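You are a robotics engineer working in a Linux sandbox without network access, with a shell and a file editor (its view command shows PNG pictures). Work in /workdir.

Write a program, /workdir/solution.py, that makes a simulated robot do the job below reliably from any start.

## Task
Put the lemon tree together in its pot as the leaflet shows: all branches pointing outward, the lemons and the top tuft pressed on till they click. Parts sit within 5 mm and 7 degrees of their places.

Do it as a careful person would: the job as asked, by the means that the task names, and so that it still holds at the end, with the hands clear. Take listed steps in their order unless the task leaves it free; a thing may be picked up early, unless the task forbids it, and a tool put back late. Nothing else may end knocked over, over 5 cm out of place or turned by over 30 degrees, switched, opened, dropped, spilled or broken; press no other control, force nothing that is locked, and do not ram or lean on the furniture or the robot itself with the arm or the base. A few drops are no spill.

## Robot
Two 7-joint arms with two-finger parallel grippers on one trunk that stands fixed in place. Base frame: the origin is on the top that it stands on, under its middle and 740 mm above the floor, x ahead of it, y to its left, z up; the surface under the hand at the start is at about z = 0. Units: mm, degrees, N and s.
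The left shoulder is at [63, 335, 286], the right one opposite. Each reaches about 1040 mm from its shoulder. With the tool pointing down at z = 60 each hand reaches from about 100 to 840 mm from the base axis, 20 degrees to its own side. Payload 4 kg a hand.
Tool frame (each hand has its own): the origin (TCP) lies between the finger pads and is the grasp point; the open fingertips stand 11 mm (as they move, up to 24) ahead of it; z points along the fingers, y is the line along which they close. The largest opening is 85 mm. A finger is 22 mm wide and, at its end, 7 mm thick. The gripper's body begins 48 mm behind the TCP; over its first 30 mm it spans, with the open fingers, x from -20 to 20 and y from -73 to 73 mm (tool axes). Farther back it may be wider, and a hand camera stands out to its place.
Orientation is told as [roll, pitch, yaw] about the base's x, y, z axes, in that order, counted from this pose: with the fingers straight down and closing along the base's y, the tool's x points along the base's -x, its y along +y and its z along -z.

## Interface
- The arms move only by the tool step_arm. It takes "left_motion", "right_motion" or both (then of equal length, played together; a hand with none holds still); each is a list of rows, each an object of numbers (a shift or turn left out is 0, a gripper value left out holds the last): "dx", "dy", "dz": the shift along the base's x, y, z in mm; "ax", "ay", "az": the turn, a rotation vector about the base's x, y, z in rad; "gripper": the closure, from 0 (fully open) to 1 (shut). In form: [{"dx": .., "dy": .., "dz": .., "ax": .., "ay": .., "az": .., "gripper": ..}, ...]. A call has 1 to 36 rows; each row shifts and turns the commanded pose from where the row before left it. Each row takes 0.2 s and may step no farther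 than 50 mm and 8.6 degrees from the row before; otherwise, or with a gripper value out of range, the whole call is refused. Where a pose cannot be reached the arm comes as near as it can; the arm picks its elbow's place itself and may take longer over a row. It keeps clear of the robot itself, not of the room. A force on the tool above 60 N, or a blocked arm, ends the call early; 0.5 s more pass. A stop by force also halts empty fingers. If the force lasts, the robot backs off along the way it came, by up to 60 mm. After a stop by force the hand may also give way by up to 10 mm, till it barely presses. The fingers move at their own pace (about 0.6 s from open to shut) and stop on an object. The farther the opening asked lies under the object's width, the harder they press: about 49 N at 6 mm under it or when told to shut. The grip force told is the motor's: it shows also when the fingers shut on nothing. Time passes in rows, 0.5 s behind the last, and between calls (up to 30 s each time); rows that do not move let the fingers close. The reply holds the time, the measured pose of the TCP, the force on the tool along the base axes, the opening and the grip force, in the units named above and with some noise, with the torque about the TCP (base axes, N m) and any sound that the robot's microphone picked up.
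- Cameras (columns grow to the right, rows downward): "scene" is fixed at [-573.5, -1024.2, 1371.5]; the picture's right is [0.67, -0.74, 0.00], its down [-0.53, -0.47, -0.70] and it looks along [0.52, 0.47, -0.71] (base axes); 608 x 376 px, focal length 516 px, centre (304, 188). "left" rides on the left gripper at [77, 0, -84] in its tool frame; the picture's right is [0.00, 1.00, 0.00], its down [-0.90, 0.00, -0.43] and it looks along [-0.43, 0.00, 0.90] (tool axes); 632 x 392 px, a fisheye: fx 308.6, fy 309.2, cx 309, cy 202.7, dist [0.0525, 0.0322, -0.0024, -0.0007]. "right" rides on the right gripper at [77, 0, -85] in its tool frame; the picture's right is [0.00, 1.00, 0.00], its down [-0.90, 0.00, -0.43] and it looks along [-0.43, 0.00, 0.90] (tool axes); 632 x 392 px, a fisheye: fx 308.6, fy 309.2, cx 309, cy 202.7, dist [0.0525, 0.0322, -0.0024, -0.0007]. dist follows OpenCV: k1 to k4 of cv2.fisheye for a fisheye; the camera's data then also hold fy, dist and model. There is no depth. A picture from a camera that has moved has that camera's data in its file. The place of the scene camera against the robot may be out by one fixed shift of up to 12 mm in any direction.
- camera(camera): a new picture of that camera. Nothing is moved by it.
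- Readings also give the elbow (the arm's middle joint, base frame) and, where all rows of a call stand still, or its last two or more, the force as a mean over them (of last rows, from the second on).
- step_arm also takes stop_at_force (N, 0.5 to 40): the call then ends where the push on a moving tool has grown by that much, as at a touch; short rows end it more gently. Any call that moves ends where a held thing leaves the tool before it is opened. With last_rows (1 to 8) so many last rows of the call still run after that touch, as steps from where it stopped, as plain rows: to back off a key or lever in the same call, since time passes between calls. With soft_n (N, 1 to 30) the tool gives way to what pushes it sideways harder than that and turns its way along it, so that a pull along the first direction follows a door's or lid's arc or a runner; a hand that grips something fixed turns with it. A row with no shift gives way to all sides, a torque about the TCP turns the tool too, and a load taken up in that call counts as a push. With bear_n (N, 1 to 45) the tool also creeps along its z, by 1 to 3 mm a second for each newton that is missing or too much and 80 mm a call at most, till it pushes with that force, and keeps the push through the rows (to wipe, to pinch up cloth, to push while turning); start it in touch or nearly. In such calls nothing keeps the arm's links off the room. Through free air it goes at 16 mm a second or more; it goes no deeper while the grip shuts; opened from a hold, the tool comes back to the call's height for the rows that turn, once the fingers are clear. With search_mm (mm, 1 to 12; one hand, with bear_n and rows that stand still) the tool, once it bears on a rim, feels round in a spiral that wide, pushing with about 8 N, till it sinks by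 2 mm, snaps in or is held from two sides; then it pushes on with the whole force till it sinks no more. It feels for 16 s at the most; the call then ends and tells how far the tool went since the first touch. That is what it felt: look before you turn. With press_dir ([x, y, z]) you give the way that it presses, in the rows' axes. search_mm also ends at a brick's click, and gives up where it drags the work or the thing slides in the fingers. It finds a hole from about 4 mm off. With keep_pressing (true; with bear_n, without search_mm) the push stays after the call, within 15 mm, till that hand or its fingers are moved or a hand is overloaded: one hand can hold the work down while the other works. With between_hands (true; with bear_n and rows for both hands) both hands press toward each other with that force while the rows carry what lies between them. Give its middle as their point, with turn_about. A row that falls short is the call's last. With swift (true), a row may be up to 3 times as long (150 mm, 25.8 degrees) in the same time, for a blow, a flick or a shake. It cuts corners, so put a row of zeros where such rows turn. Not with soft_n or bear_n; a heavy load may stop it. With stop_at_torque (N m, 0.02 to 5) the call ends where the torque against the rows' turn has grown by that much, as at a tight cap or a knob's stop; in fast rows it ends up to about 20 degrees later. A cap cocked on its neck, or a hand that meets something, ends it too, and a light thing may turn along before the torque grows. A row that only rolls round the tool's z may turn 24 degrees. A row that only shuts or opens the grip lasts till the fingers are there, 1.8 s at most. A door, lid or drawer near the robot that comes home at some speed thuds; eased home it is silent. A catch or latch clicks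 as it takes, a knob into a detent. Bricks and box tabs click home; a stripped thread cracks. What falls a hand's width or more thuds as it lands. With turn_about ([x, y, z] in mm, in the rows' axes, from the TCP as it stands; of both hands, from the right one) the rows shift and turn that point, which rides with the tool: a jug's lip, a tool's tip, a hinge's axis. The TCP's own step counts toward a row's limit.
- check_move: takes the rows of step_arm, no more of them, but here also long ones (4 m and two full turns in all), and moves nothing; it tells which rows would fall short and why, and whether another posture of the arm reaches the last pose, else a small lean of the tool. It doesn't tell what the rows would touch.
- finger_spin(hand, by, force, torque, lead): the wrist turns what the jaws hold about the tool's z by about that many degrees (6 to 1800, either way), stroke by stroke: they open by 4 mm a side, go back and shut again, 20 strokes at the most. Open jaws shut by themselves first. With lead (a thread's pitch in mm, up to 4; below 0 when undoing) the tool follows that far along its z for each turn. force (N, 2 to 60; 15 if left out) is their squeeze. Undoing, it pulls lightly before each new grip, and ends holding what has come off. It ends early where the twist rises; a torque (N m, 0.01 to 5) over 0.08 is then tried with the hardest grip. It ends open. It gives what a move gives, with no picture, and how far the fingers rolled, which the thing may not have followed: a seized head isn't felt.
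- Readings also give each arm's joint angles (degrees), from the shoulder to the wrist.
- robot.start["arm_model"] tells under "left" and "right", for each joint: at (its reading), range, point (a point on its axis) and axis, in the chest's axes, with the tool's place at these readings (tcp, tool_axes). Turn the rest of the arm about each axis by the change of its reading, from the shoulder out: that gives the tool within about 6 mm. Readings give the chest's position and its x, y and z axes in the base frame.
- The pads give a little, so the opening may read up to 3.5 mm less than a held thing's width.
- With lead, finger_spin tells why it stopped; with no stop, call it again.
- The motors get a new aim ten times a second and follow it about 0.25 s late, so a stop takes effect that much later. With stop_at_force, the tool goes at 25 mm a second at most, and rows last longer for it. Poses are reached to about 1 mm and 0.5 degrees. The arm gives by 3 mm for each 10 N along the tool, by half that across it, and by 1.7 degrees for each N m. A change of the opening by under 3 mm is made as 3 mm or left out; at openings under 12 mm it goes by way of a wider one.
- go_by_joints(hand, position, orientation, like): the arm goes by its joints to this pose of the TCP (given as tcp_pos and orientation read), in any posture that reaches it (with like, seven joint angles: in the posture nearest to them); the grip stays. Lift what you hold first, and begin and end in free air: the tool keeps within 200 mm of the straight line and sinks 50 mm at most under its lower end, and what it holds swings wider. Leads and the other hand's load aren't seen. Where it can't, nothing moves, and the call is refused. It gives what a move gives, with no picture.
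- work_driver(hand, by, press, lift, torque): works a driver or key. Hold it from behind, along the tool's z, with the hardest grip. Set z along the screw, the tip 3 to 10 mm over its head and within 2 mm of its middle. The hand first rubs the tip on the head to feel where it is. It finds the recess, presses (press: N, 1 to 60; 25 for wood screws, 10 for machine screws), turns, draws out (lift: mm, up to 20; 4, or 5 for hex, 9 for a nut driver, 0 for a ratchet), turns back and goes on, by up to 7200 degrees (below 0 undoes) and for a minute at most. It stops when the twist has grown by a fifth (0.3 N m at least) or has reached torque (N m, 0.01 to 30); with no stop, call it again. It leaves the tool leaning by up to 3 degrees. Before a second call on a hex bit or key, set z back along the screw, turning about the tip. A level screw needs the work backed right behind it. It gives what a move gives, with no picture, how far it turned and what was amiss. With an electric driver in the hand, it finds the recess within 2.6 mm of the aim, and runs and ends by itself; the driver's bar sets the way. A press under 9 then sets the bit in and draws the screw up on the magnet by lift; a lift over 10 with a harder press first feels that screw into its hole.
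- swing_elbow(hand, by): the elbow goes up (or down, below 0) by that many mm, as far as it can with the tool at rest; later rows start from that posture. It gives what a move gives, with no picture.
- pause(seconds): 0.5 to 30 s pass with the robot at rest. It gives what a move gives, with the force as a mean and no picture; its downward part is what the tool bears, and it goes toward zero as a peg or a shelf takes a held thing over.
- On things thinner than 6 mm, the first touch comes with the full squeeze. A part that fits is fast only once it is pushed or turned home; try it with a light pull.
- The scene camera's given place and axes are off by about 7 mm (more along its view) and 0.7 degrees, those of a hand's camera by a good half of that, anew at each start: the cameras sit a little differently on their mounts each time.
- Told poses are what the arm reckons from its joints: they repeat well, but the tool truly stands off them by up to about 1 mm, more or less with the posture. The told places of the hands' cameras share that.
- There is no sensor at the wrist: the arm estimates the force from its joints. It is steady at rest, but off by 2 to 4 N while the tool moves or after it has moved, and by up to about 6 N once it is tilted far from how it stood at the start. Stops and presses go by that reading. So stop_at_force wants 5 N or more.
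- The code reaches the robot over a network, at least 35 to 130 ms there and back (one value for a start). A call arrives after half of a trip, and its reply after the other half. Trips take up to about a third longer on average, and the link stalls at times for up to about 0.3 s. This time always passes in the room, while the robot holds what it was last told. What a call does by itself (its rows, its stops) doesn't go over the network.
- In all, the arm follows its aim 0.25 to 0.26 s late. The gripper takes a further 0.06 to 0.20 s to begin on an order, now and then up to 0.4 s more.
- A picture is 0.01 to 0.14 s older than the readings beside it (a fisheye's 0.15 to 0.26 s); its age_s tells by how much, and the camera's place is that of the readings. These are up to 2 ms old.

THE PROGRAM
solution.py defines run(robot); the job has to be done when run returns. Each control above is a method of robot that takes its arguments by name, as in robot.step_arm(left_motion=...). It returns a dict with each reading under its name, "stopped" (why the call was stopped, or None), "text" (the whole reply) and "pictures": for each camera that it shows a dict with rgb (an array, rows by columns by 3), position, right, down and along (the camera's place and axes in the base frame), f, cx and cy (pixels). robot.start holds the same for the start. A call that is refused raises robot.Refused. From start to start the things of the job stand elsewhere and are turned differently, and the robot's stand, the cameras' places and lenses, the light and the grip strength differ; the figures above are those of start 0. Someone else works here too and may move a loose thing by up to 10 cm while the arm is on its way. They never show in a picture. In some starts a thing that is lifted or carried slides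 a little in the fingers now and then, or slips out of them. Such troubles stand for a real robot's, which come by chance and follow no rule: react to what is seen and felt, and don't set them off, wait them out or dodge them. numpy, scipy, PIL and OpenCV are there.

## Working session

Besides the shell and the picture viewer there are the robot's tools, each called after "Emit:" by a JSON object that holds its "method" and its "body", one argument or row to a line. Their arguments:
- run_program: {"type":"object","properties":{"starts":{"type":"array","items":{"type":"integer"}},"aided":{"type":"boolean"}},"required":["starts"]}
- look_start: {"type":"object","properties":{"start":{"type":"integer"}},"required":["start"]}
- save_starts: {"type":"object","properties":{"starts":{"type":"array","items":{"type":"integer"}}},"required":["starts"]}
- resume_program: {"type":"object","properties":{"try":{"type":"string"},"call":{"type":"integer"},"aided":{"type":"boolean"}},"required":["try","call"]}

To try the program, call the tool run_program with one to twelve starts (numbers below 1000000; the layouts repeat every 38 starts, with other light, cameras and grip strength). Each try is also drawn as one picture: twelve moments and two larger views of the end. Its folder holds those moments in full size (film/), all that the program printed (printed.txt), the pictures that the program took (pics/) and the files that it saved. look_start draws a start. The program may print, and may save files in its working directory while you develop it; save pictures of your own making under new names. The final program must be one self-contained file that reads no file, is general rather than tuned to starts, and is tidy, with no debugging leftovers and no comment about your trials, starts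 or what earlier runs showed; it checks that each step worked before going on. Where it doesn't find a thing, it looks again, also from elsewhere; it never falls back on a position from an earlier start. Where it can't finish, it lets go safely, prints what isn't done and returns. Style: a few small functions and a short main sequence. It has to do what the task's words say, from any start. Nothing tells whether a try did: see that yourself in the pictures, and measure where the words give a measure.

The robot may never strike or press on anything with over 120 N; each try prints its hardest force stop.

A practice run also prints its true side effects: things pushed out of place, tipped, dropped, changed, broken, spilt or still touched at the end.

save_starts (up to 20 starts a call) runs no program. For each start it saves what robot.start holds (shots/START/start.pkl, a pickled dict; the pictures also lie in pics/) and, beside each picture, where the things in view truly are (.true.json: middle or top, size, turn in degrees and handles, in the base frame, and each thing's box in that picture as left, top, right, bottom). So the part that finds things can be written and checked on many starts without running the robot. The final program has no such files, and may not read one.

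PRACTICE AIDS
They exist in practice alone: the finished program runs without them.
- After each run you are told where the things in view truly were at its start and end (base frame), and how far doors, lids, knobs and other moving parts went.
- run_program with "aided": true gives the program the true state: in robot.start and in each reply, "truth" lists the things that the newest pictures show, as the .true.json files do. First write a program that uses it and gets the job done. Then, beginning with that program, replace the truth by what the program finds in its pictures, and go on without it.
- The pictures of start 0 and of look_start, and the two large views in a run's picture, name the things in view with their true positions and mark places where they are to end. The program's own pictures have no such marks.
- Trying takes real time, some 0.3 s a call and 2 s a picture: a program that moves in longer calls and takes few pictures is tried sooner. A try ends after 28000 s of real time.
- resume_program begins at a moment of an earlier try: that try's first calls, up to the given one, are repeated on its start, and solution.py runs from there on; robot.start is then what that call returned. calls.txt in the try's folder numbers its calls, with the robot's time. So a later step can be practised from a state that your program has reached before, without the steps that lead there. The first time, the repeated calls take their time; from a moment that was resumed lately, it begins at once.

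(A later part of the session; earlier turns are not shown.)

Emit:
{"method": "run_program", "body": {
  "starts": [0],
  "aided": true
}}

```text
start 0: the program ran to its end; ended at 32 s after 27 calls; force stops 0; side effects: none; picture: runs/002_start0/film.png
truly, at the start (base frame, mm): painted pot middle [400.0, -152.0, 40.0], turned 21.0 degrees; thick trunk middle [391.0, -509.0, 18.0], turned 107.0 degrees; thin trunk middle [583.0, -241.0, 21.0], turned 125.0 degrees; long branch middle [211.0, -142.0, 20.0], turned 180.0 degrees; blossom sprig middle [129.0, -472.0, 20.0], turned -71.0 degrees; long branch middle [282.0, 294.0, 20.0], turned 177.0 degrees; blossom sprig middle [178.0, -361.0, 25.0], turned 4.0 degrees; long branch middle [420.0, 213.0, 37.0], turned 93.0 degrees; blossom sprig middle [314.0, -543.0, 20.0], turned 94.0 degrees; long branch middle [506.0, 217.0, 37.0], turned 93.0 degrees; blossom sprig middle [632.0, -468.0, 20.0], turned 178.0 degrees; imitation lemon middle [256.0, 52.0, 61.0], turned -87.0 degrees; imitation lemon middle [342.0, 57.0, 61.0], turned -87.0 degrees; imitation lemon middle [428.0, 61.0, 61.0], turned -87.0 degrees; imitation lemon middle [514.0, 65.0, 61.0], turned -87.0 degrees; leaf tuft middle [490.0, -345.0, 72.0], turned -90.0 degrees
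truly, at the end (base frame, mm): painted pot middle [400.0, -152.0, 40.0], turned 21.0 degrees; thick trunk middle [391.0, -509.0, 18.0], turned 107.0 degrees; thin trunk middle [583.0, -241.0, 21.0], turned 125.0 degrees; long branch middle [211.0, -142.0, 20.0], turned 180.0 degrees; blossom sprig middle [129.0, -472.0, 20.0], turned -71.0 degrees; long branch middle [282.0, 294.0, 20.0], turned 177.0 degrees; blossom sprig middle [178.0, -361.0, 25.0], turned 4.0 degrees; long branch middle [420.0, 213.0, 37.0], turned 93.0 degrees; blossom sprig middle [314.0, -543.0, 20.0], turned 94.0 degrees; long branch middle [506.0, 217.0, 37.0], turned 93.0 degrees; blossom sprig middle [632.0, -468.0, 20.0], turned 178.0 degrees; imitation lemon middle [256.0, 52.0, 61.0], turned -87.0 degrees; imitation lemon middle [342.0, 57.0, 61.0], turned -87.0 degrees; imitation lemon middle [428.0, 61.0, 61.0], turned -87.0 degrees; imitation lemon middle [514.0, 65.0, 61.0], turned -87.0 degrees; leaf tuft middle [490.0, -345.0, 72.0], turned -90.0 degrees
0, 'tilt': 0, 'foot_top_z': [30.0, 92.0]}, {'name': 'imitation lemon', 'centre': [514.0, 65.0, 61.0], 'size': [44.0, 44.0, 62.0], 'yaw': -87.0, 'tilt': 0, 'foot_top_z': [30.0, 92.0]}, {'name': 'leaf tuft', 'centre': [490.0, -345.0, 72.0], 'size': [37.0, 42.0, 83.0], 'yaw': -90.0, 'tilt': 0, 'foot_top_z': [30.0, 113.0]}]
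t: 1.7
left_tcp_pos: [440.5, 99.5, 360.1]
left_orientation: [0.0, 0.0, 0.0]
left_contact_force: [-1.6, 1.0, 1.2]
left_moment: [-0.15, -0.2, -0.17]
left_grip_width: 85.1
left_grasp_force: 0.0
left_joint angles: [24.2, 18.6, -10.0, 74.5, 3.2, 87.1, 146.1]
left_elbow: [184.0, 280.1, 685.2]
right_tcp_pos: [483.9, -380.3, 349.6]
right_orientation: [0.0, 0.0, 0.0]
right_contact_force: [0.1, 0.1, 0.0]
right_moment: [0.0, 0.02, 0.03]
right_grip_width: 85.1
right_grasp_force: 0.0
right_joint angles: [34.4, 22.2, 62.2, 81.6, -19.5, 87.8, -153.2]
right_elbow: [200.2, -244.9, 673.1]
left joints allow a turn about the tool's z of: [30.0, -360.0]
chest position: [0.1, 0.1, 285.7]
chest axes: [[1.0, 0.0, 0.0], [0.0, 1.0, 0.0], [0.0, 0.0, 1.0]]
dict_keys(['stopped', 'text', 't', 'left_tcp_pos', 'left_orientation', 'left_contact_force', 'left_moment', 'left_grip_width', 'left_grasp_force', 'left_joint angles', 'left_elbow', 'right_tcp_pos', 'right_orientation', 'right_contact_force', 'right_moment', 'right_grip_width', 'right_grasp_force', 'right_joint angles', 'right_elbow', "left joints allow a turn about the tool's z of", 'chest position', 'chest axes', 'truth', 'pictures'])
left [680, 170, 150] [493.36995478 170.         271.45055052] [492.8, 170.8, 271.5] None []
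taken
dict_keys(['stopped', 'text', 'taken', 'truth', 'pictures'])
left [680, 170, 190] [566.00259152 170.         278.40724438] [566.4, 169.4, 278.1] None []
left [680, 170, 100] [566.00259152 170.         188.40724438] [566.0, 169.9, 188.3] None []
left [460, 200, 37] [442.4 200.  151. ] [442.4, 199.8, 149.4] None []
left [282, 294, 20] [264.4 294.  134. ] [264.1, 294.5, 134.3] None []
left [428, 61, 61] [410.4  61.  175. ] [410.4, 59.9, 175.1] None []
right [400, -152, 79] [ 382.4 -152.   193. ] [382.1, -151.7, 192.2] None []
right [583, -241, 21] [ 574. -241.  117.] [574.1, -242.3, 117.5] None []
right [490, -345, 72] [ 472.4 -345.   186. ] [472.3, -344.5, 185.9] None []
right [632, -468, 20] [ 623. -468.  116.] [623.0, -467.7, 117.2] None []
right [391, -509, 18] [ 382. -509.  114.] [382.9, -509.3, 113.0] None []
right [211, -142, 20] [ 193.4 -142.   134. ] [193.3, -141.8, 132.9] None []
```

```bash
cd /workdir; ls runs/002_start0 runs/002_start0/pics; head -c 1500 runs/002_start0/printed.txt; cat runs/002_start0/calls.txt | head -8
cat > mont.py <<'EOF'
import sys
from PIL import Image, ImageDraw
def mont(out, files, cols=2, sc=1.5, rot=0, crop=None):
    ims=[Image.open(f).convert('RGB') for f in files]
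    if crop: ims=[i.crop(crop) for i in ims]
    ims=[i.rotate(rot).resize((int(i.width*sc),int(i.height*sc)),Image.BICUBIC) for i in ims]
    w=max(i.width for i in ims);h=max(i.height for i in ims)
    W=Image.new('RGB',(w*cols,h*((len(ims)+cols-1)//cols)))
    for k,i in enumerate(ims):
        ImageDraw.Draw(i).text((3,3),files[k].split('/')[-1],fill=(255,0,0))
        W.paste(i,(w*(k%cols),h*(k//cols)))
    W.save(out)
if __name__=='__main__':
    mont(sys.argv[1],sys.argv[5:],int(sys.argv[2]),float(sys.argv[3]),int(sys.argv[4]))
EOF
python3 mont.py v/a.png 2 1.5 180 $(ls runs/002_start0/pics/*left.png | head -4)
```

```text
runs/002_start0:
calls.txt
film
film.png
pics
printed.txt
solution.py

runs/002_start0/pics:
000_left.json
000_left.png
000_right.json
000_right.png
000_scene.json
000_scene.png
003_left.json
003_left.png
006_left.json
006_left.png
008_left.json
008_left.png
012_left.json
012_left.png
014_left.json
014_left.png
016_left.json
016_left.png
020_right.json
020_right.png
022_right.json
022_right.png
025_right.json
025_right.png
027_right.json
027_right.png
030_right.json
030_right.png
032_right.json
032_right.png
/workdir/runs/002_start0 ['.link', 'solution.py', 'printed.txt', 'pics'] solution.py ['Refused', '_answer', '_n', 'start']
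[{'name': 'painted pot', 'centre': [400.0, -152.0, 40.0], 'size': [134.0, 131.0, 79.0], 'yaw': 21.0, 'tilt': 0, 'foot_top_z': [0.0, 79.0]}, {'name': 'thick trunk', 'centre': [391.0, -509.0, 18.0], 'size': [48.0, 48.0, 112.0], 'yaw': 107.0, 'tilt': 80, 'foot_top_z': [-21.0, 56.0]}, {'name': 'thin trunk', 'centre': [583.0, -241.0, 21.0], 'size': [42.0, 42.0, 132.0], 'yaw': 125.0, 'tilt': 90, 'foot_top_z': [0.0, 42.0]}, {'name': 'long branch', 'centre': [211.0, -142.0, 20.0], 'size': [134.0, 80.0, 58.0], 'yaw': 180.0, 'tilt': 9, 'foot_top_z': [-19.0, 59.0]}, {'name': 'blossom sprig', 'centre': [129.0, -472.0, 20.0], 'size': [105.0, 56.0, 73.0], 'yaw': -71.0, 'tilt': 20, 'foot_top_z': [-32.0, 72.0]}, {'name': 'long branch', 'centre': [282.0, 294.0, 20.0], 'size': [134.0, 80.0, 58.0], 'yaw': 177.0, 'tilt': 9, 'foot_top_z': [-19.0, 59.0]}, {'name': 'blossom sprig', 'centre': [178.0, -361.0, 25.0], 'size': [105.0, 56.0, 73.0], 'yaw': 4.0, 'tilt': 14, 'foot_top_z': [-22.0, 73.0]}, {'name': 'long branch', 'centre': [420.0, 213.0, 37.0], 'size': [134.0, 80.0, 58.0], 'yaw': 93.0, 'tilt': 2, 'foot_top_z': [6.0, 68.0]}, {'name': 'blossom sprig', 'centre': [314.0, -543.0, 20.0], 'size': [105.0, 56.0, 73.0], 'yaw': 94.0, 'tilt': 20, 'foot_top_z': [-32.0, 72.0]}, {'name': 'long branch', 'centre': [506.0, 217.0, 37.0], 'size': [134.0, 80.0, 58.0], 'yaw': 93.0, 'tilt': 2, 1 1.7 s step_arm
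2 4.4 s step_arm
3 4.5 s camera
4 5.6 s step_arm
5 5.7 s camera
6 7.0 s step_arm
7 7.1 s camera
8 10.0 s step_arm
```

View /workdir/v/a.png

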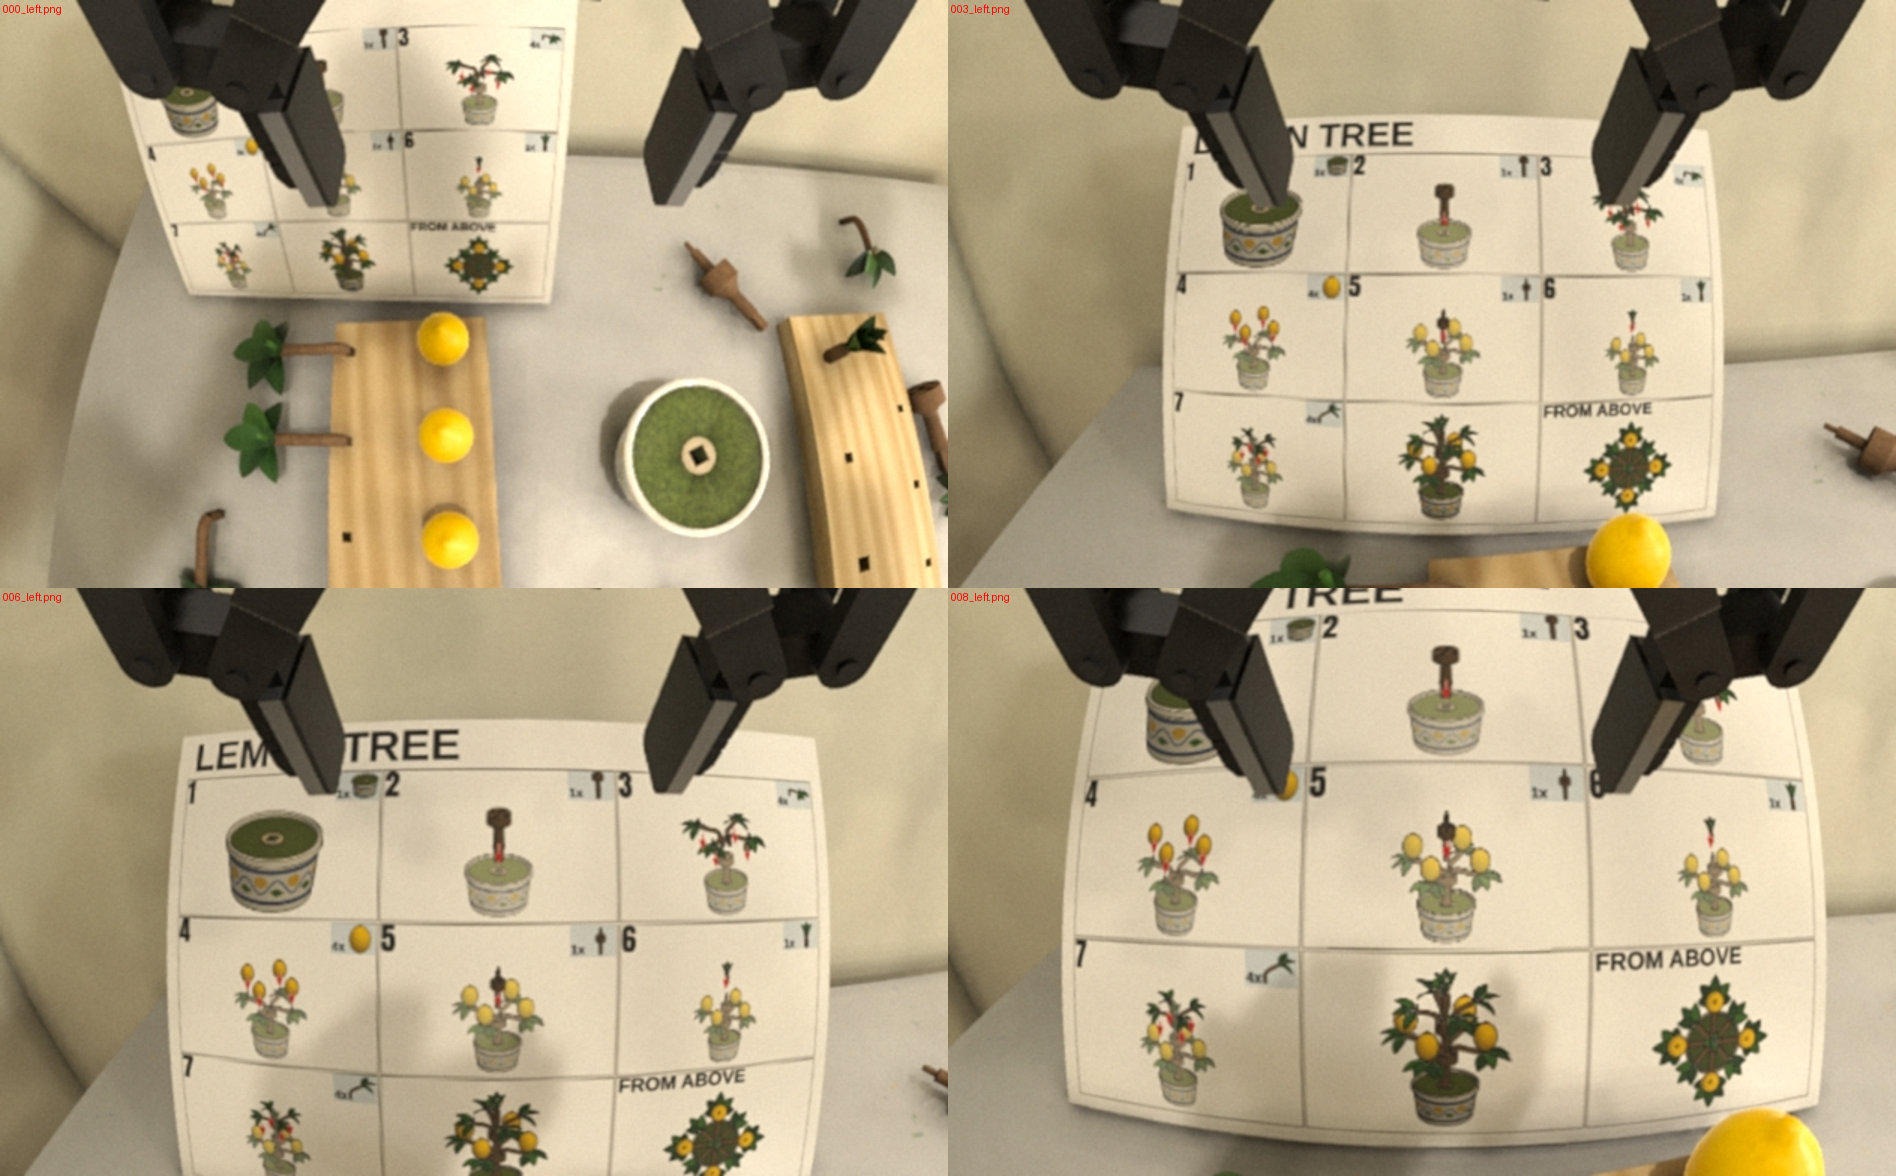

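```bash
cd /workdir; P=runs/002_start0/pics; python3 -c "
from mont import mont
P='$P/'
mont('v/a.png',[P+x+'.png' for x in ['012_left','014_left','016_left','020_right','022_right','025_right','027_right','030_right','032_right']],3,2,180,(160,70,460,320))"
```

```text
(no output)
```

View /workdir/v/a.png

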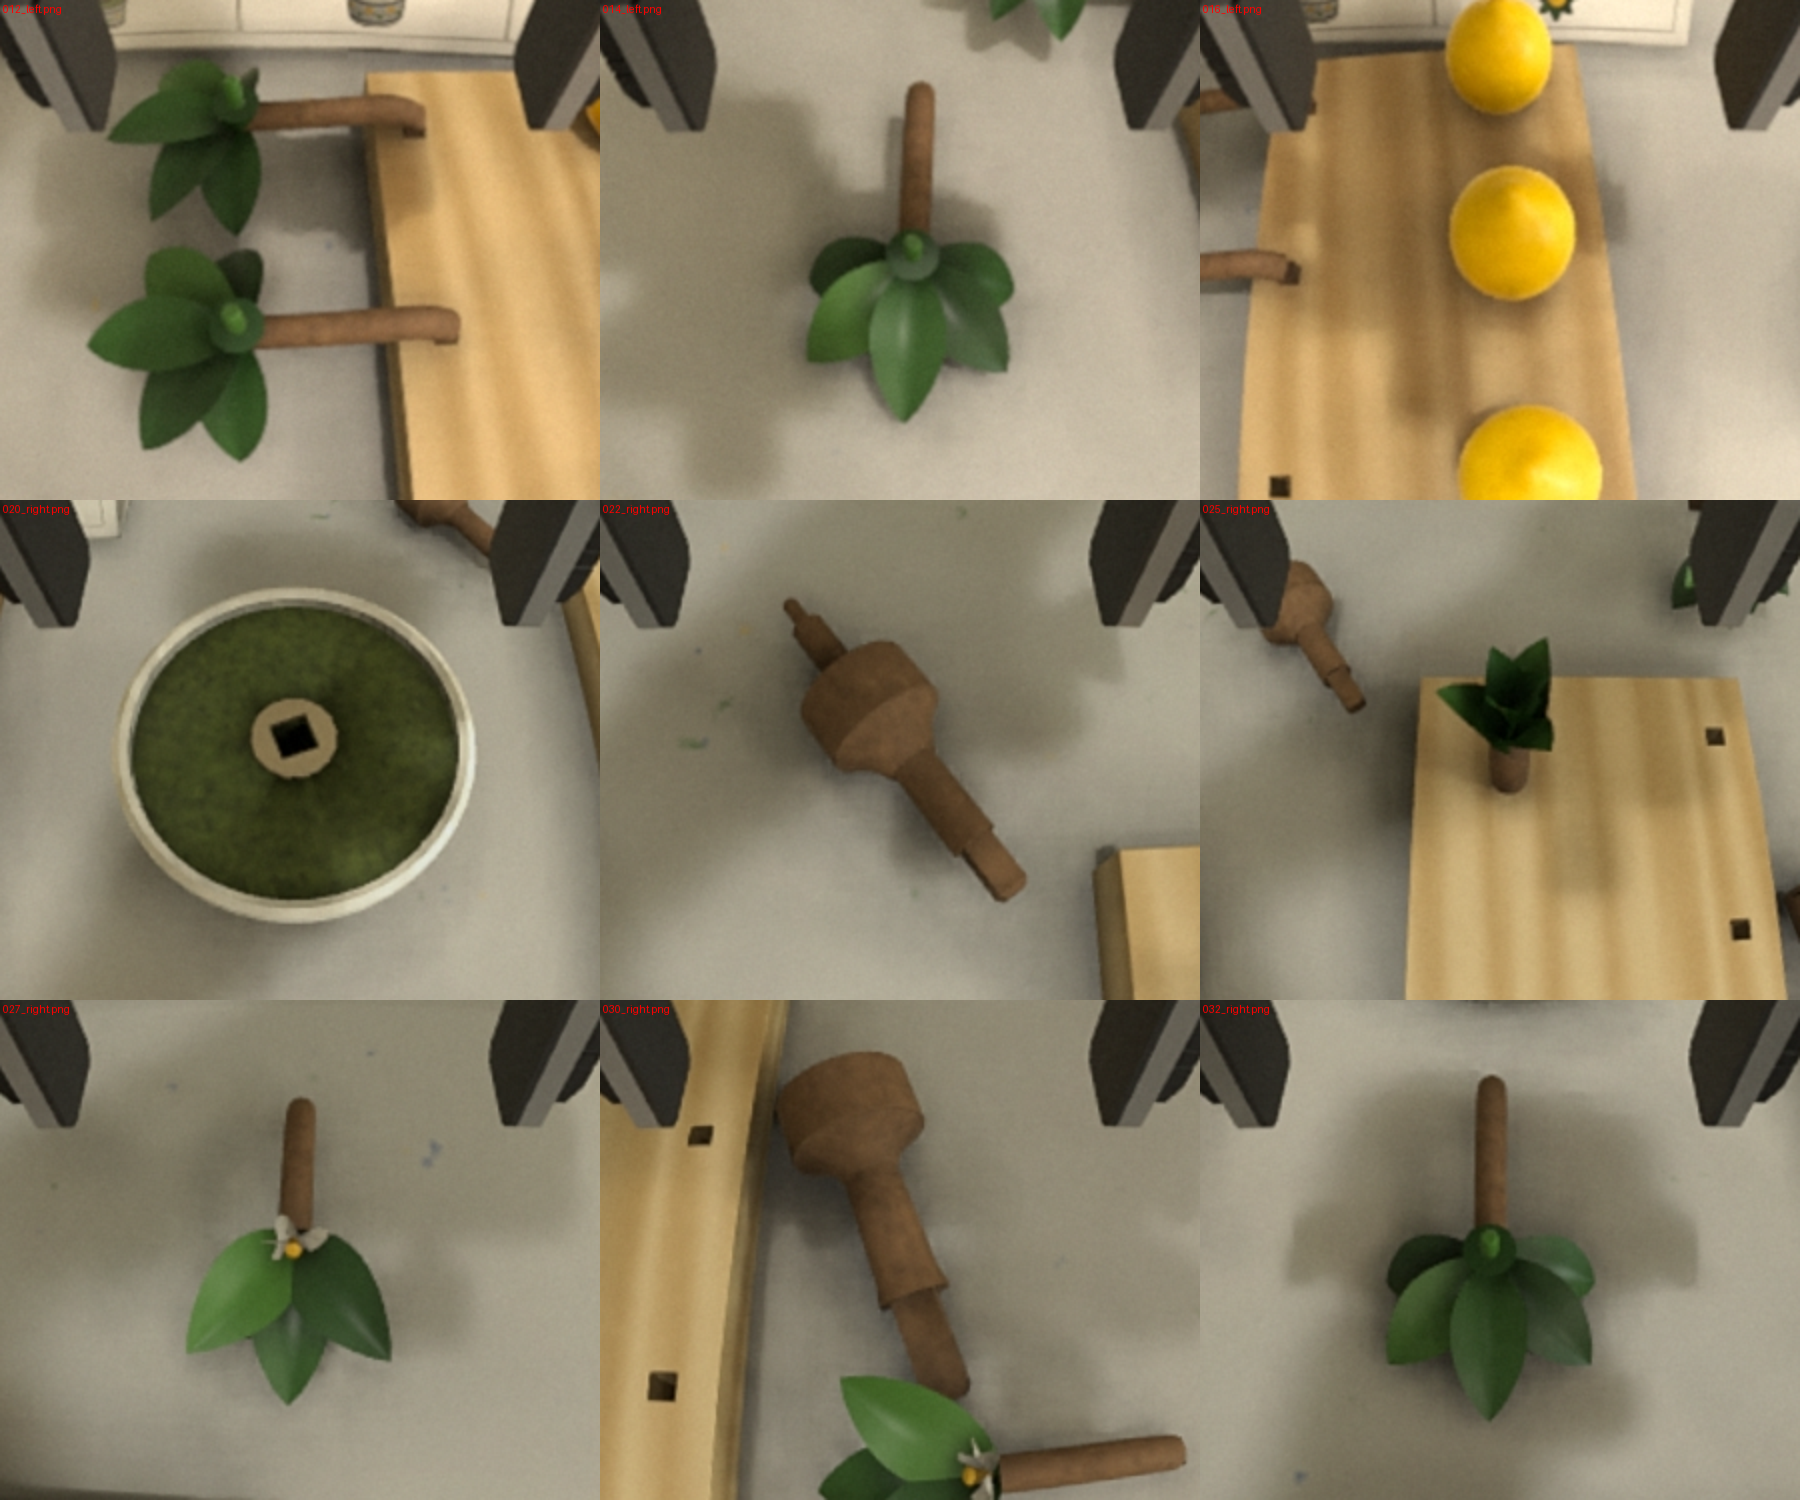

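View /workdir/runs/002_start0/film.png

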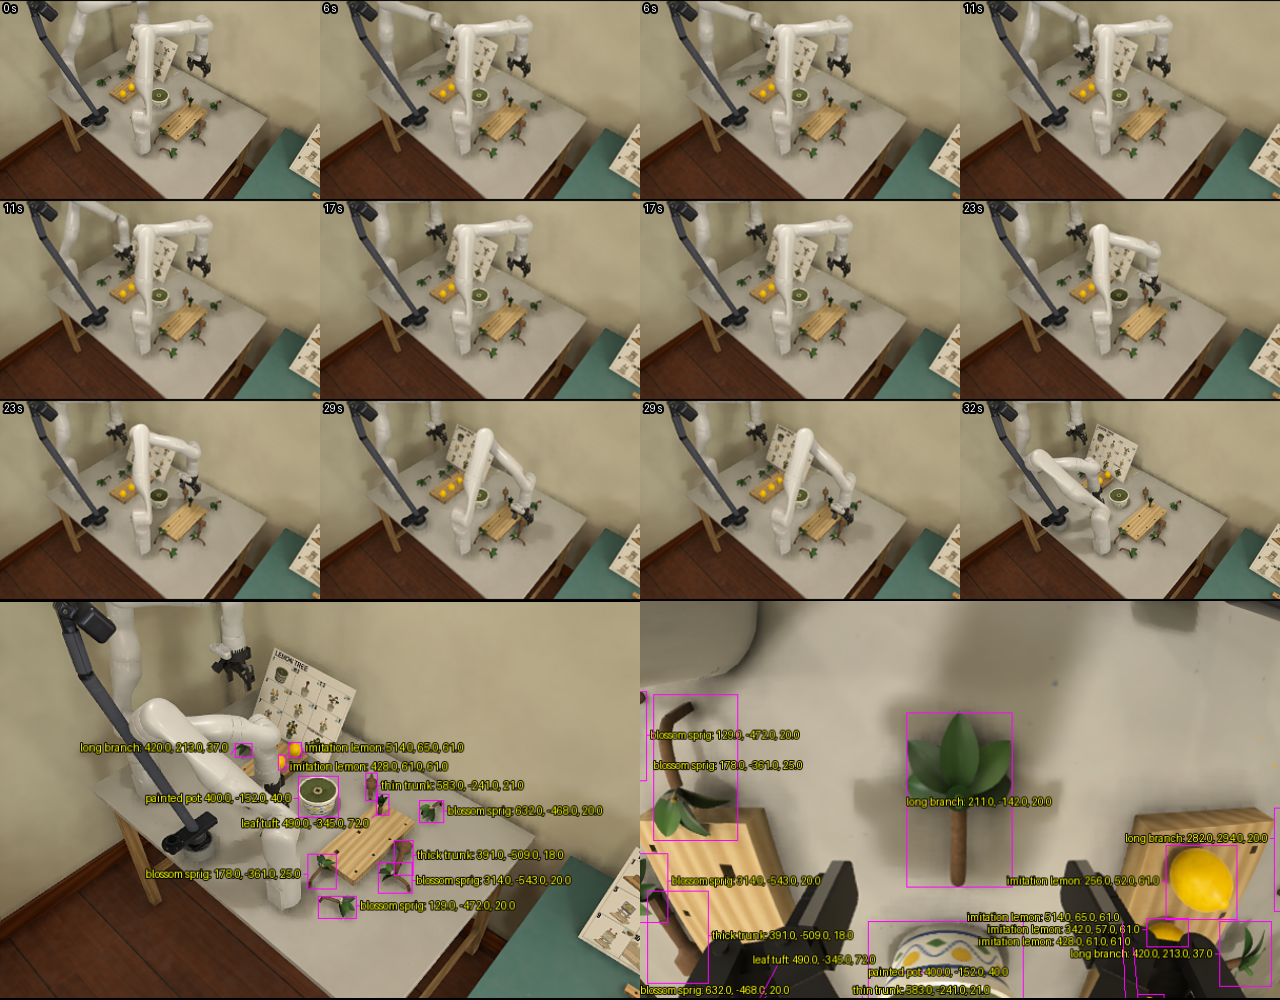

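```bash
cd /workdir; python3 -c "
import pickle, json, numpy as np
sh={'painted pot':'P','thick trunk':'K','thin trunk':'N','long branch':'B','blossom sprig':'S','imitation lemon':'L','leaf tuft':'T'}
for i in range(20):
    t=json.load(open(f'shots/{i}/pics/000_scene.true.json'))
    out=[]
    for th in sorted(t['things'],key=lambda t:'PKNBSLT'.index(sh.get(t['name'],'P'))):
        n=sh.get(th['name'],th['name'])
        if n=='L': continue
        out.append('%s(%d,%d,%d|%d,%d)'%(n,*th['centre'],th['yaw'],th['tilt']))
    print(i,' '.join(out))
"
python3 -c "
from PIL import Image
W=Image.new('RGB',(608*3,376*4))
for i in range(11):
    W.paste(Image.open(f'shots/{i+9}/pics/000_scene.png'),(608*(i%3),376*(i//3)))
W.save(f'v/a.png')"
```

```text
0 P(400,-152,40|21,0) K(391,-509,18|107,80) N(583,-241,21|125,90) B(211,-142,20|180,9) B(282,294,20|177,9) B(420,213,37|93,2) B(506,217,37|93,2) S(129,-472,20|-71,20) S(178,-361,25|4,14) S(314,-543,20|94,20) S(632,-468,20|178,20) T(490,-345,72|-90,0)
1 P(309,-52,40|22,0) K(252,-566,17|-115,79) N(193,-96,21|-108,90) B(127,186,20|-124,9) B(337,243,37|90,2) B(423,243,37|90,2) B(509,243,37|90,2) S(259,-404,20|-86,20) S(177,-268,20|-26,20) S(520,-429,45|-95,2) S(437,-608,20|-9,20) T(599,-291,72|-95,0)
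2 P(522,92,40|-64,0) K(173,-12,17|151,79) N(352,70,21|91,90) B(217,675,20|127,9) B(305,186,20|-147,9) B(403,562,37|98,2) B(488,574,37|98,2) S(320,-328,20|161,20) S(114,-209,20|113,20) S(328,24,27|-176,126) S(576,-151,20|-95,20) T(464,-47,72|-88,0)
3 P(417,8,40|49,0) K(686,-343,17|-126,79) N(238,-155,21|-42,90) B(224,332,20|75,9) B(225,15,20|-148,9) B(418,353,37|96,2) B(504,362,37|96,2) S(234,-218,27|-138,143) S(178,-285,20|-104,20) S(432,-408,36|89,6) S(559,-144,20|87,20) T(544,-253,72|-80,0)
4 P(441,-301,40|92,0) K(119,-450,31|-125,98) N(594,-288,21|175,90) B(191,161,20|86,9) B(330,188,37|83,2) B(312,-128,20|175,9) B(501,167,37|83,2) S(279,-655,20|-153,20) S(267,-282,20|-61,20) S(562,-480,20|-47,20) S(392,-702,20|0,20) T(427,-453,72|-93,0)
5 P(357,-106,40|-176,0) K(640,-290,17|159,79) N(518,-104,21|31,90) B(157,-86,20|-52,9) B(314,338,20|127,9) B(66,196,20|-55,9) B(515,216,37|87,2) S(163,-440,20|-3,20) S(188,-274,20|-118,20) S(418,-536,20|159,20) S(654,-464,20|19,20) T(562,-281,72|-90,0)
6 P(374,-125,40|-76,0) K(503,-541,17|25,79) N(159,-426,21|11,90) B(199,212,30|-41,2) B(337,243,37|90,2) B(212,-5,20|-176,9) B(466,341,20|73,9) S(300,-512,20|-12,20) S(194,-247,20|-150,20) S(537,-240,20|111,20) S(376,-266,18|-112,91) T(490,-345,72|-90,0)
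7 P(353,224,40|106,0) K(519,-6,17|-142,79) N(560,157,21|159,90) B(176,225,20|-17,9) B(294,572,37|101,2) B(379,587,37|101,2) B(463,603,37|101,2) S(349,48,20|25,20) S(420,-229,45|-92,2) S(288,-190,20|-69,20) S(518,-203,37|81,1) T(577,-89,72|-92,0)
8 P(541,-147,40|1,0) K(382,-471,18|73,80) N(254,-587,21|-94,90) B(265,340,20|7,9) B(335,-156,20|-45,9) B(397,237,37|90,2) B(483,237,37|90,2) S(210,-503,20|179,20) S(544,-335,20|26,20) S(333,-465,45|-96,2) S(495,-451,20|12,20) T(414,-328,72|-96,0)
9 P(388,176,40|-47,0) K(122,122,17|-157,79) N(204,121,21|-117,90) B(179,569,37|85,2) B(265,562,37|85,2) B(351,555,37|85,2) B(436,547,37|85,2) S(153,-183,18|83,91) S(187,24,20|-1,20) S(373,-189,45|-90,2) S(619,-131,20|122,20) T(440,-45,72|-90,0)
10 P(382,63,40|-1,0) K(226,-141,17|-54,79) N(571,-83,21|128,90) B(222,27,20|-61,9) B(327,364,37|101,2) B(411,380,37|101,2) B(496,396,37|101,2) S(217,-261,20|-97,20) S(201,-393,20|-16,20) S(364,-425,20|95,20) S(483,-453,20|-85,20) T(565,-179,72|-94,0)
11 P(571,-285,40|-167,0) K(336,-444,48|-39,80) N(179,-379,21|176,90) B(192,175,20|58,9) B(251,-216,20|153,9) B(422,112,37|86,2) B(508,106,37|86,2) S(63,-537,20|14,20) S(415,-190,20|70,20) S(413,-541,37|75,1) S(649,-613,20|152,20) T(529,-420,72|-91,0)
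12 P(239,-200,40|-121,0) K(487,-266,17|-96,79) N(162,-355,21|166,90) B(134,7,20|98,9) B(337,143,37|90,2) B(423,143,37|90,2) B(509,143,37|90,2) S(115,-466,20|-179,20) S(596,-318,20|78,20) S(466,-682,20|-39,20) S(673,-487,20|-81,20) T(462,-376,72|-94,0)
13 P(312,303,40|3,0) K(233,-125,18|-75,80) N(464,263,21|-57,90) B(15,560,20|127,9) B(291,638,37|94,2) B(377,644,37|94,2) B(462,651,37|94,2) S(371,-197,20|67,20) S(371,139,27|13,143) S(126,140,20|67,20) S(636,-160,20|53,20) T(506,34,72|-84,0)
14 P(462,-53,40|-158,0) K(204,-207,17|71,79) N(175,-382,21|154,90) B(253,-57,20|-104,9) B(265,266,37|103,2) B(348,285,37|103,2) B(432,305,37|103,2) S(406,-503,20|-31,20) S(381,-314,36|-57,8) S(707,-294,20|132,20) S(594,-176,20|88,20) T(490,-345,72|-90,0)
15 P(480,-190,40|-16,0) K(274,-128,17|174,79) N(284,-591,21|107,90) B(86,171,20|73,9) B(402,-25,20|-27,9) B(249,316,20|-34,9) B(509,243,37|90,2) S(222,-541,27|17,143) S(336,-487,45|-90,2) S(256,-248,20|180,20) S(361,-517,18|-144,91) T(488,-343,72|-90,0)
16 P(329,-35,40|-99,0) K(207,40,17|70,79) N(460,-96,21|5,90) B(12,161,20|-25,9) B(290,293,37|92,2) B(376,296,37|92,2) B(462,299,37|92,2) S(316,-374,37|84,1) S(388,-477,20|175,20) S(457,-182,20|-174,20) S(151,-474,20|-172,20) T(440,-295,72|-90,0)
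17 P(436,93,40|110,0) K(573,19,17|-11,79) N(436,-374,21|-140,90) B(250,454,37|91,2) B(336,457,37|91,2) B(174,171,20|-95,9) B(468,496,20|17,9) S(181,-23,20|149,20) S(121,-180,20|136,20) S(322,-51,20|-174,20) S(392,-236,37|54,1) T(490,-145,72|-90,0)
18 P(339,254,40|-67,0) K(359,-250,17|-156,79) N(228,30,20|89,76) B(181,596,37|87,2) B(267,591,37|87,2) B(353,586,37|87,2) B(439,581,37|87,2) S(152,-133,20|106,20) S(112,184,20|17,20) S(469,-141,20|-11,20) S(599,200,20|-179,20) T(578,68,72|-97,0)
19 P(385,132,40|0,0) K(502,197,17|14,79) N(592,-119,21|149,90) B(134,170,20|-106,9) B(198,649,20|23,9) B(406,483,37|99,2) B(491,496,37|99,2) S(104,-188,20|5,20) S(285,-211,20|-16,20) S(315,13,18|-20,91) S(513,58,20|21,20) T(490,-45,72|-90,0)
```

View /workdir/v/a.png

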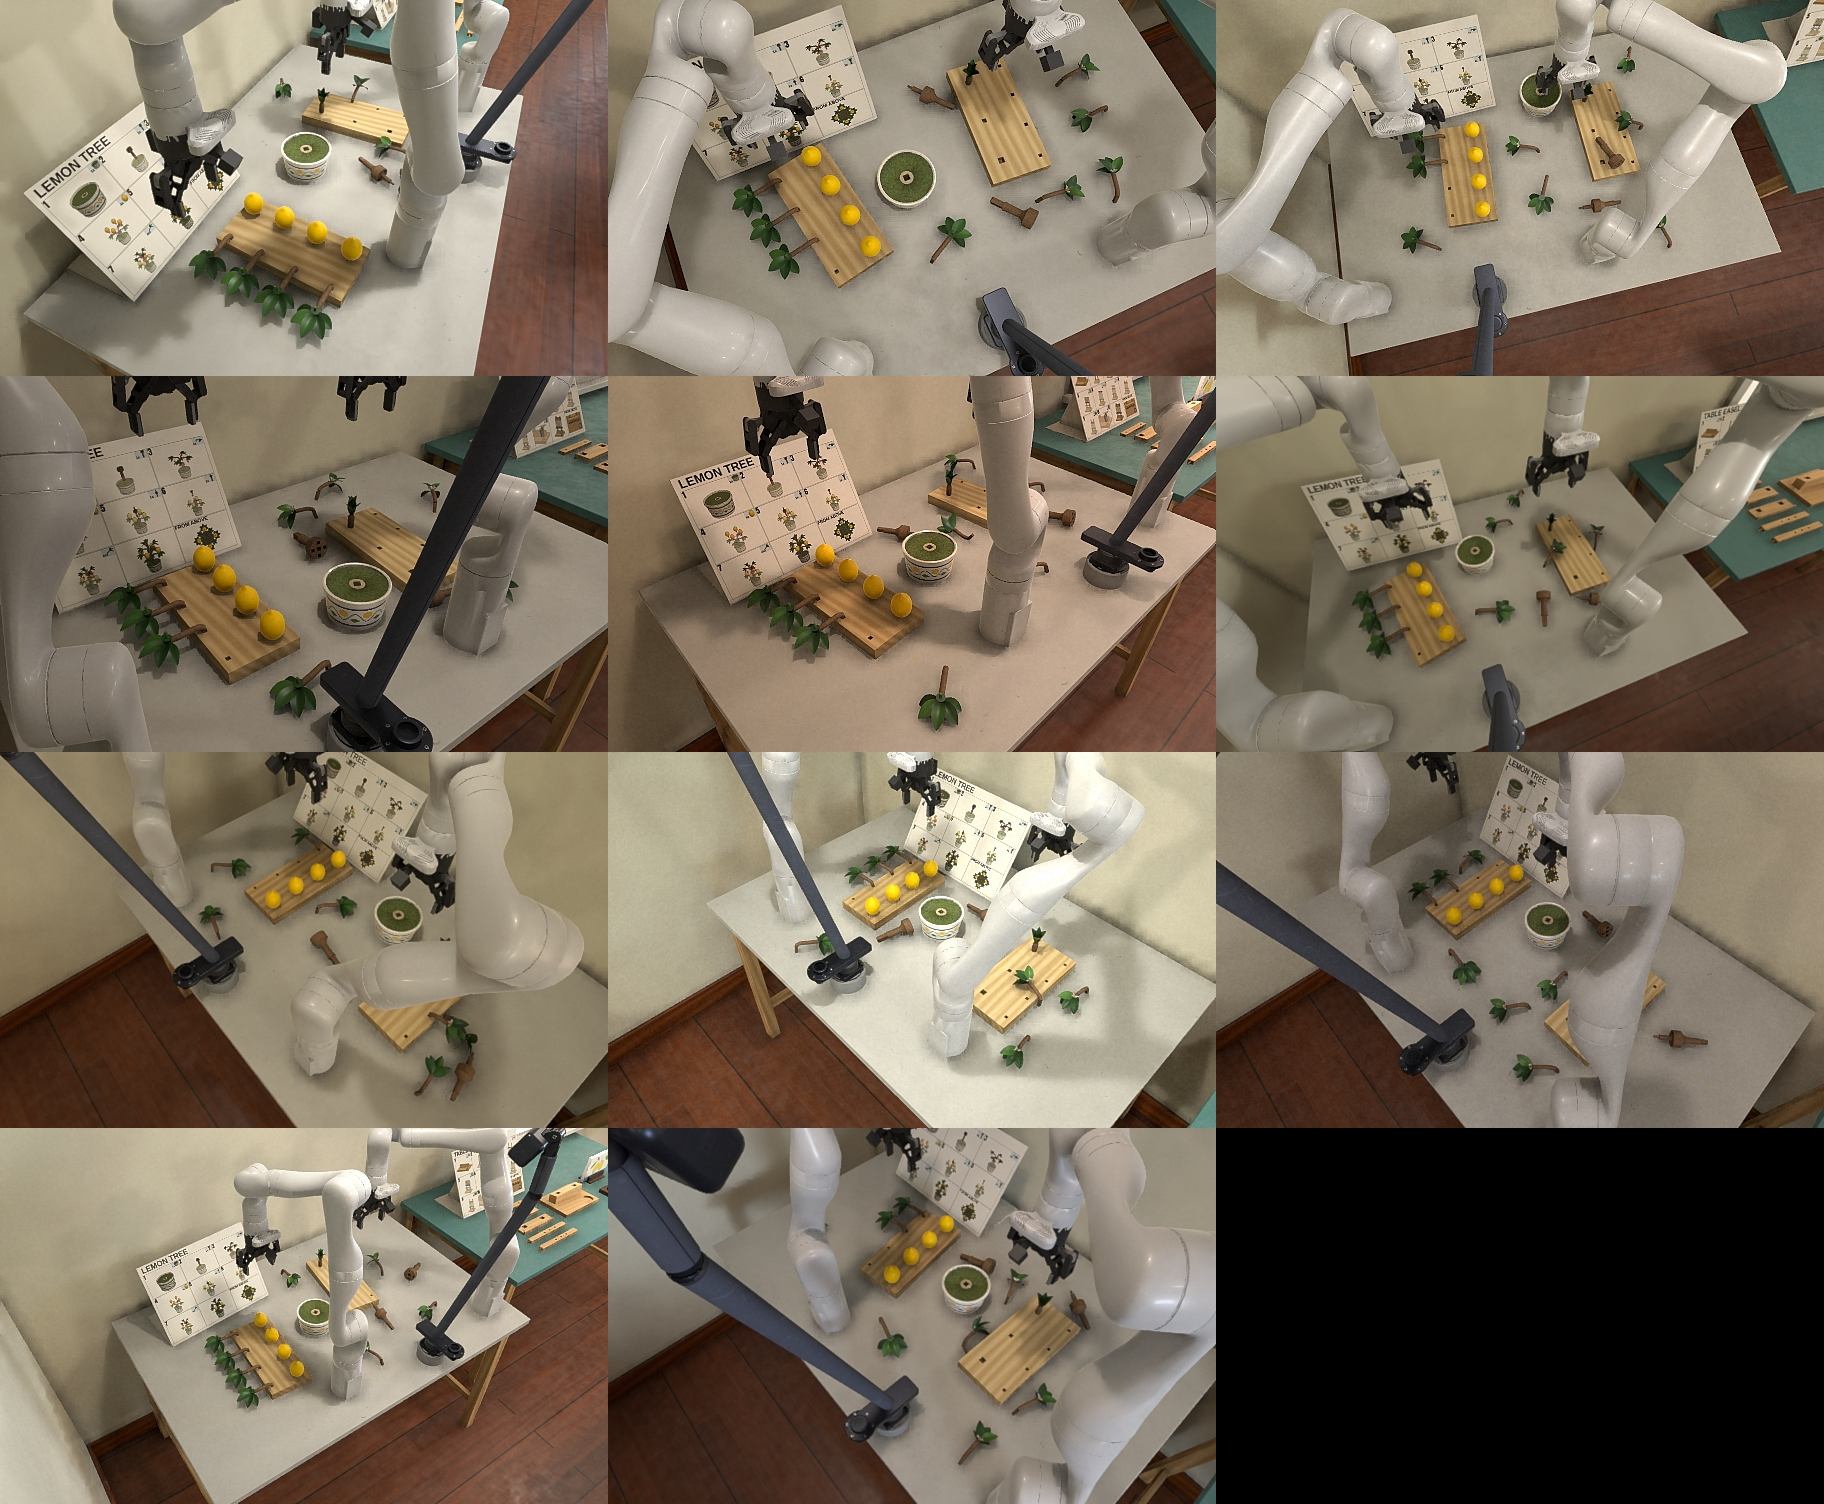

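```bash
cd /workdir
python3 -c "
import pickle, numpy as np
from scipy.spatial.transform import Rotation as Rot
np.set_printoptions(precision=3,suppress=True,linewidth=150)
for st in (0,7):
 s=pickle.load(open(f'shots/{st}/start.pkl','rb'))
 print(s['chest position'],s['chest axes'])
 for h in ('left','right'):
  m=s['arm_model'][h]
  R=np.eye(3);t=np.zeros(3)
  for i in range(7):
    a=np.array(m['axis'][i]);a/=np.linalg.norm(a);p=np.array(m['point'][i])
    print(h,i,R@a,R@p+t)
    Ri=Rot.from_rotvec(-a*np.radians(m['at'][i])).as_matrix()
    t=R@(p-Ri@p)+t;R=R@Ri
  print(R@m['tcp']+t); print((R@np.array(m['tool_axes']).T).T.tolist())
"
```

```text
[0.1, 0.1, 285.7] [[1.0, 0.0, 0.0], [0.0, 1.0, 0.0], [0.0, 0.0, 1.0]]
left 0 [ 0.  0. -1.] [  60.   330.  -128.3]
left 1 [-0.  1.  0.] [ 59.944 335.385  -0.   ]
left 2 [0. 0. 1.] [ 59.997 341.8   210.463]
left 3 [-0.  1.  0.] [ 60.065 335.371 420.825]
left 4 [-0. -0.  1.] [ 60.03  328.98  629.201]
left 5 [-0.  1.  0.] [ 60.037 328.779 735.107]
left 6 [-0. -0.  1.] [ 60.044 328.566 902.507]
[  60.109  328.489 1044.607]
[[-1.0000001419539688, -6.030800188666672e-05, -4.954782288410307e-05], [6.0235281481907344e-05, -1.0000001924020574, -0.00014685897406370178], [-4.973896926302118e-05, -0.00014676195478998527, 1.0000000879934774]]
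right 0 [0. 0. 1.] [  60.  -330.  -128.3]
right 1 [0. 1. 0.] [  59.989 -335.325    0.   ]
right 2 [-0. -0. -1.] [  60.    -341.76   210.386]
right 3 [-0.  1. -0.] [  60.025 -335.397  420.801]
right 4 [-0. -0. -1.] [  60.022 -328.958  629.193]
right 5 [-0.  1. -0.] [  59.98  -328.778  735.124]
right 6 [-0. -0. -1.] [  59.973 -328.577  902.624]
[  59.993 -328.528 1044.624]
[[-1.000000178705237, 3.165411003962236e-05, 3.9843595554331455e-05], [-3.1892399820257074e-05, -1.0000000785736864, 4.28426983620552e-05], [3.98449548324537e-05, 4.284143531033444e-05, 1.0000002582884626]]
[0.0, -0.2, 285.9] [[1.0, 0.0004, 0.0], [-0.0004, 1.0, 0.0], [0.0, 0.0, 1.0]]
left 0 [ 0.  0. -1.] [  60.   330.  -128.3]
left 1 [-0.  1.  0.] [ 60.026 335.423   0.   ]
left 2 [-0. -0.  1.] [ 59.958 341.75  210.401]
left 3 [-0.  1. -0.] [ 59.987 335.359 420.746]
left 4 [-0. -0.  1.] [ 59.903 328.997 629.123]
left 5 [-0.  1. -0.] [ 59.946 328.844 735.083]
left 6 [-0.  0.  1.] [ 59.952 328.66  902.485]
[  59.968  328.71  1044.586]
[[-1.0000008281536283, -0.00016104647364563872, -8.806867082464126e-05], [0.00015720401579818221, -1.0000052319818522, 3.599748660291675e-05], [-8.967500209526732e-05, 3.658340798443852e-05, 1.0000058352929986]]
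right 0 [0. 0. 1.] [  60.  -330.  -128.3]
right 1 [-0.  1.  0.] [  60.028 -335.404    0.   ]
right 2 [ 0. -0. -1.] [  59.927 -341.777  210.429]
right 3 [-0.  1.  0.] [  59.987 -335.371  420.746]
right 4 [ 0.  0. -1.] [  59.925 -328.983  629.139]
right 5 [-0.  1.  0.] [  59.892 -328.856  735.13 ]
right 6 [ 0.  0. -1.] [  59.886 -328.663  902.631]
[  59.879 -328.614 1044.631]
[[-1.0000011457902194, -0.00013780230100676866, -0.00013938713817862396], [0.0001369297060620537, -1.000001439228665, -5.282853819461794e-05], [-0.00014080996497105184, -5.1807792970265474e-05, 1.000000913743836]]
```

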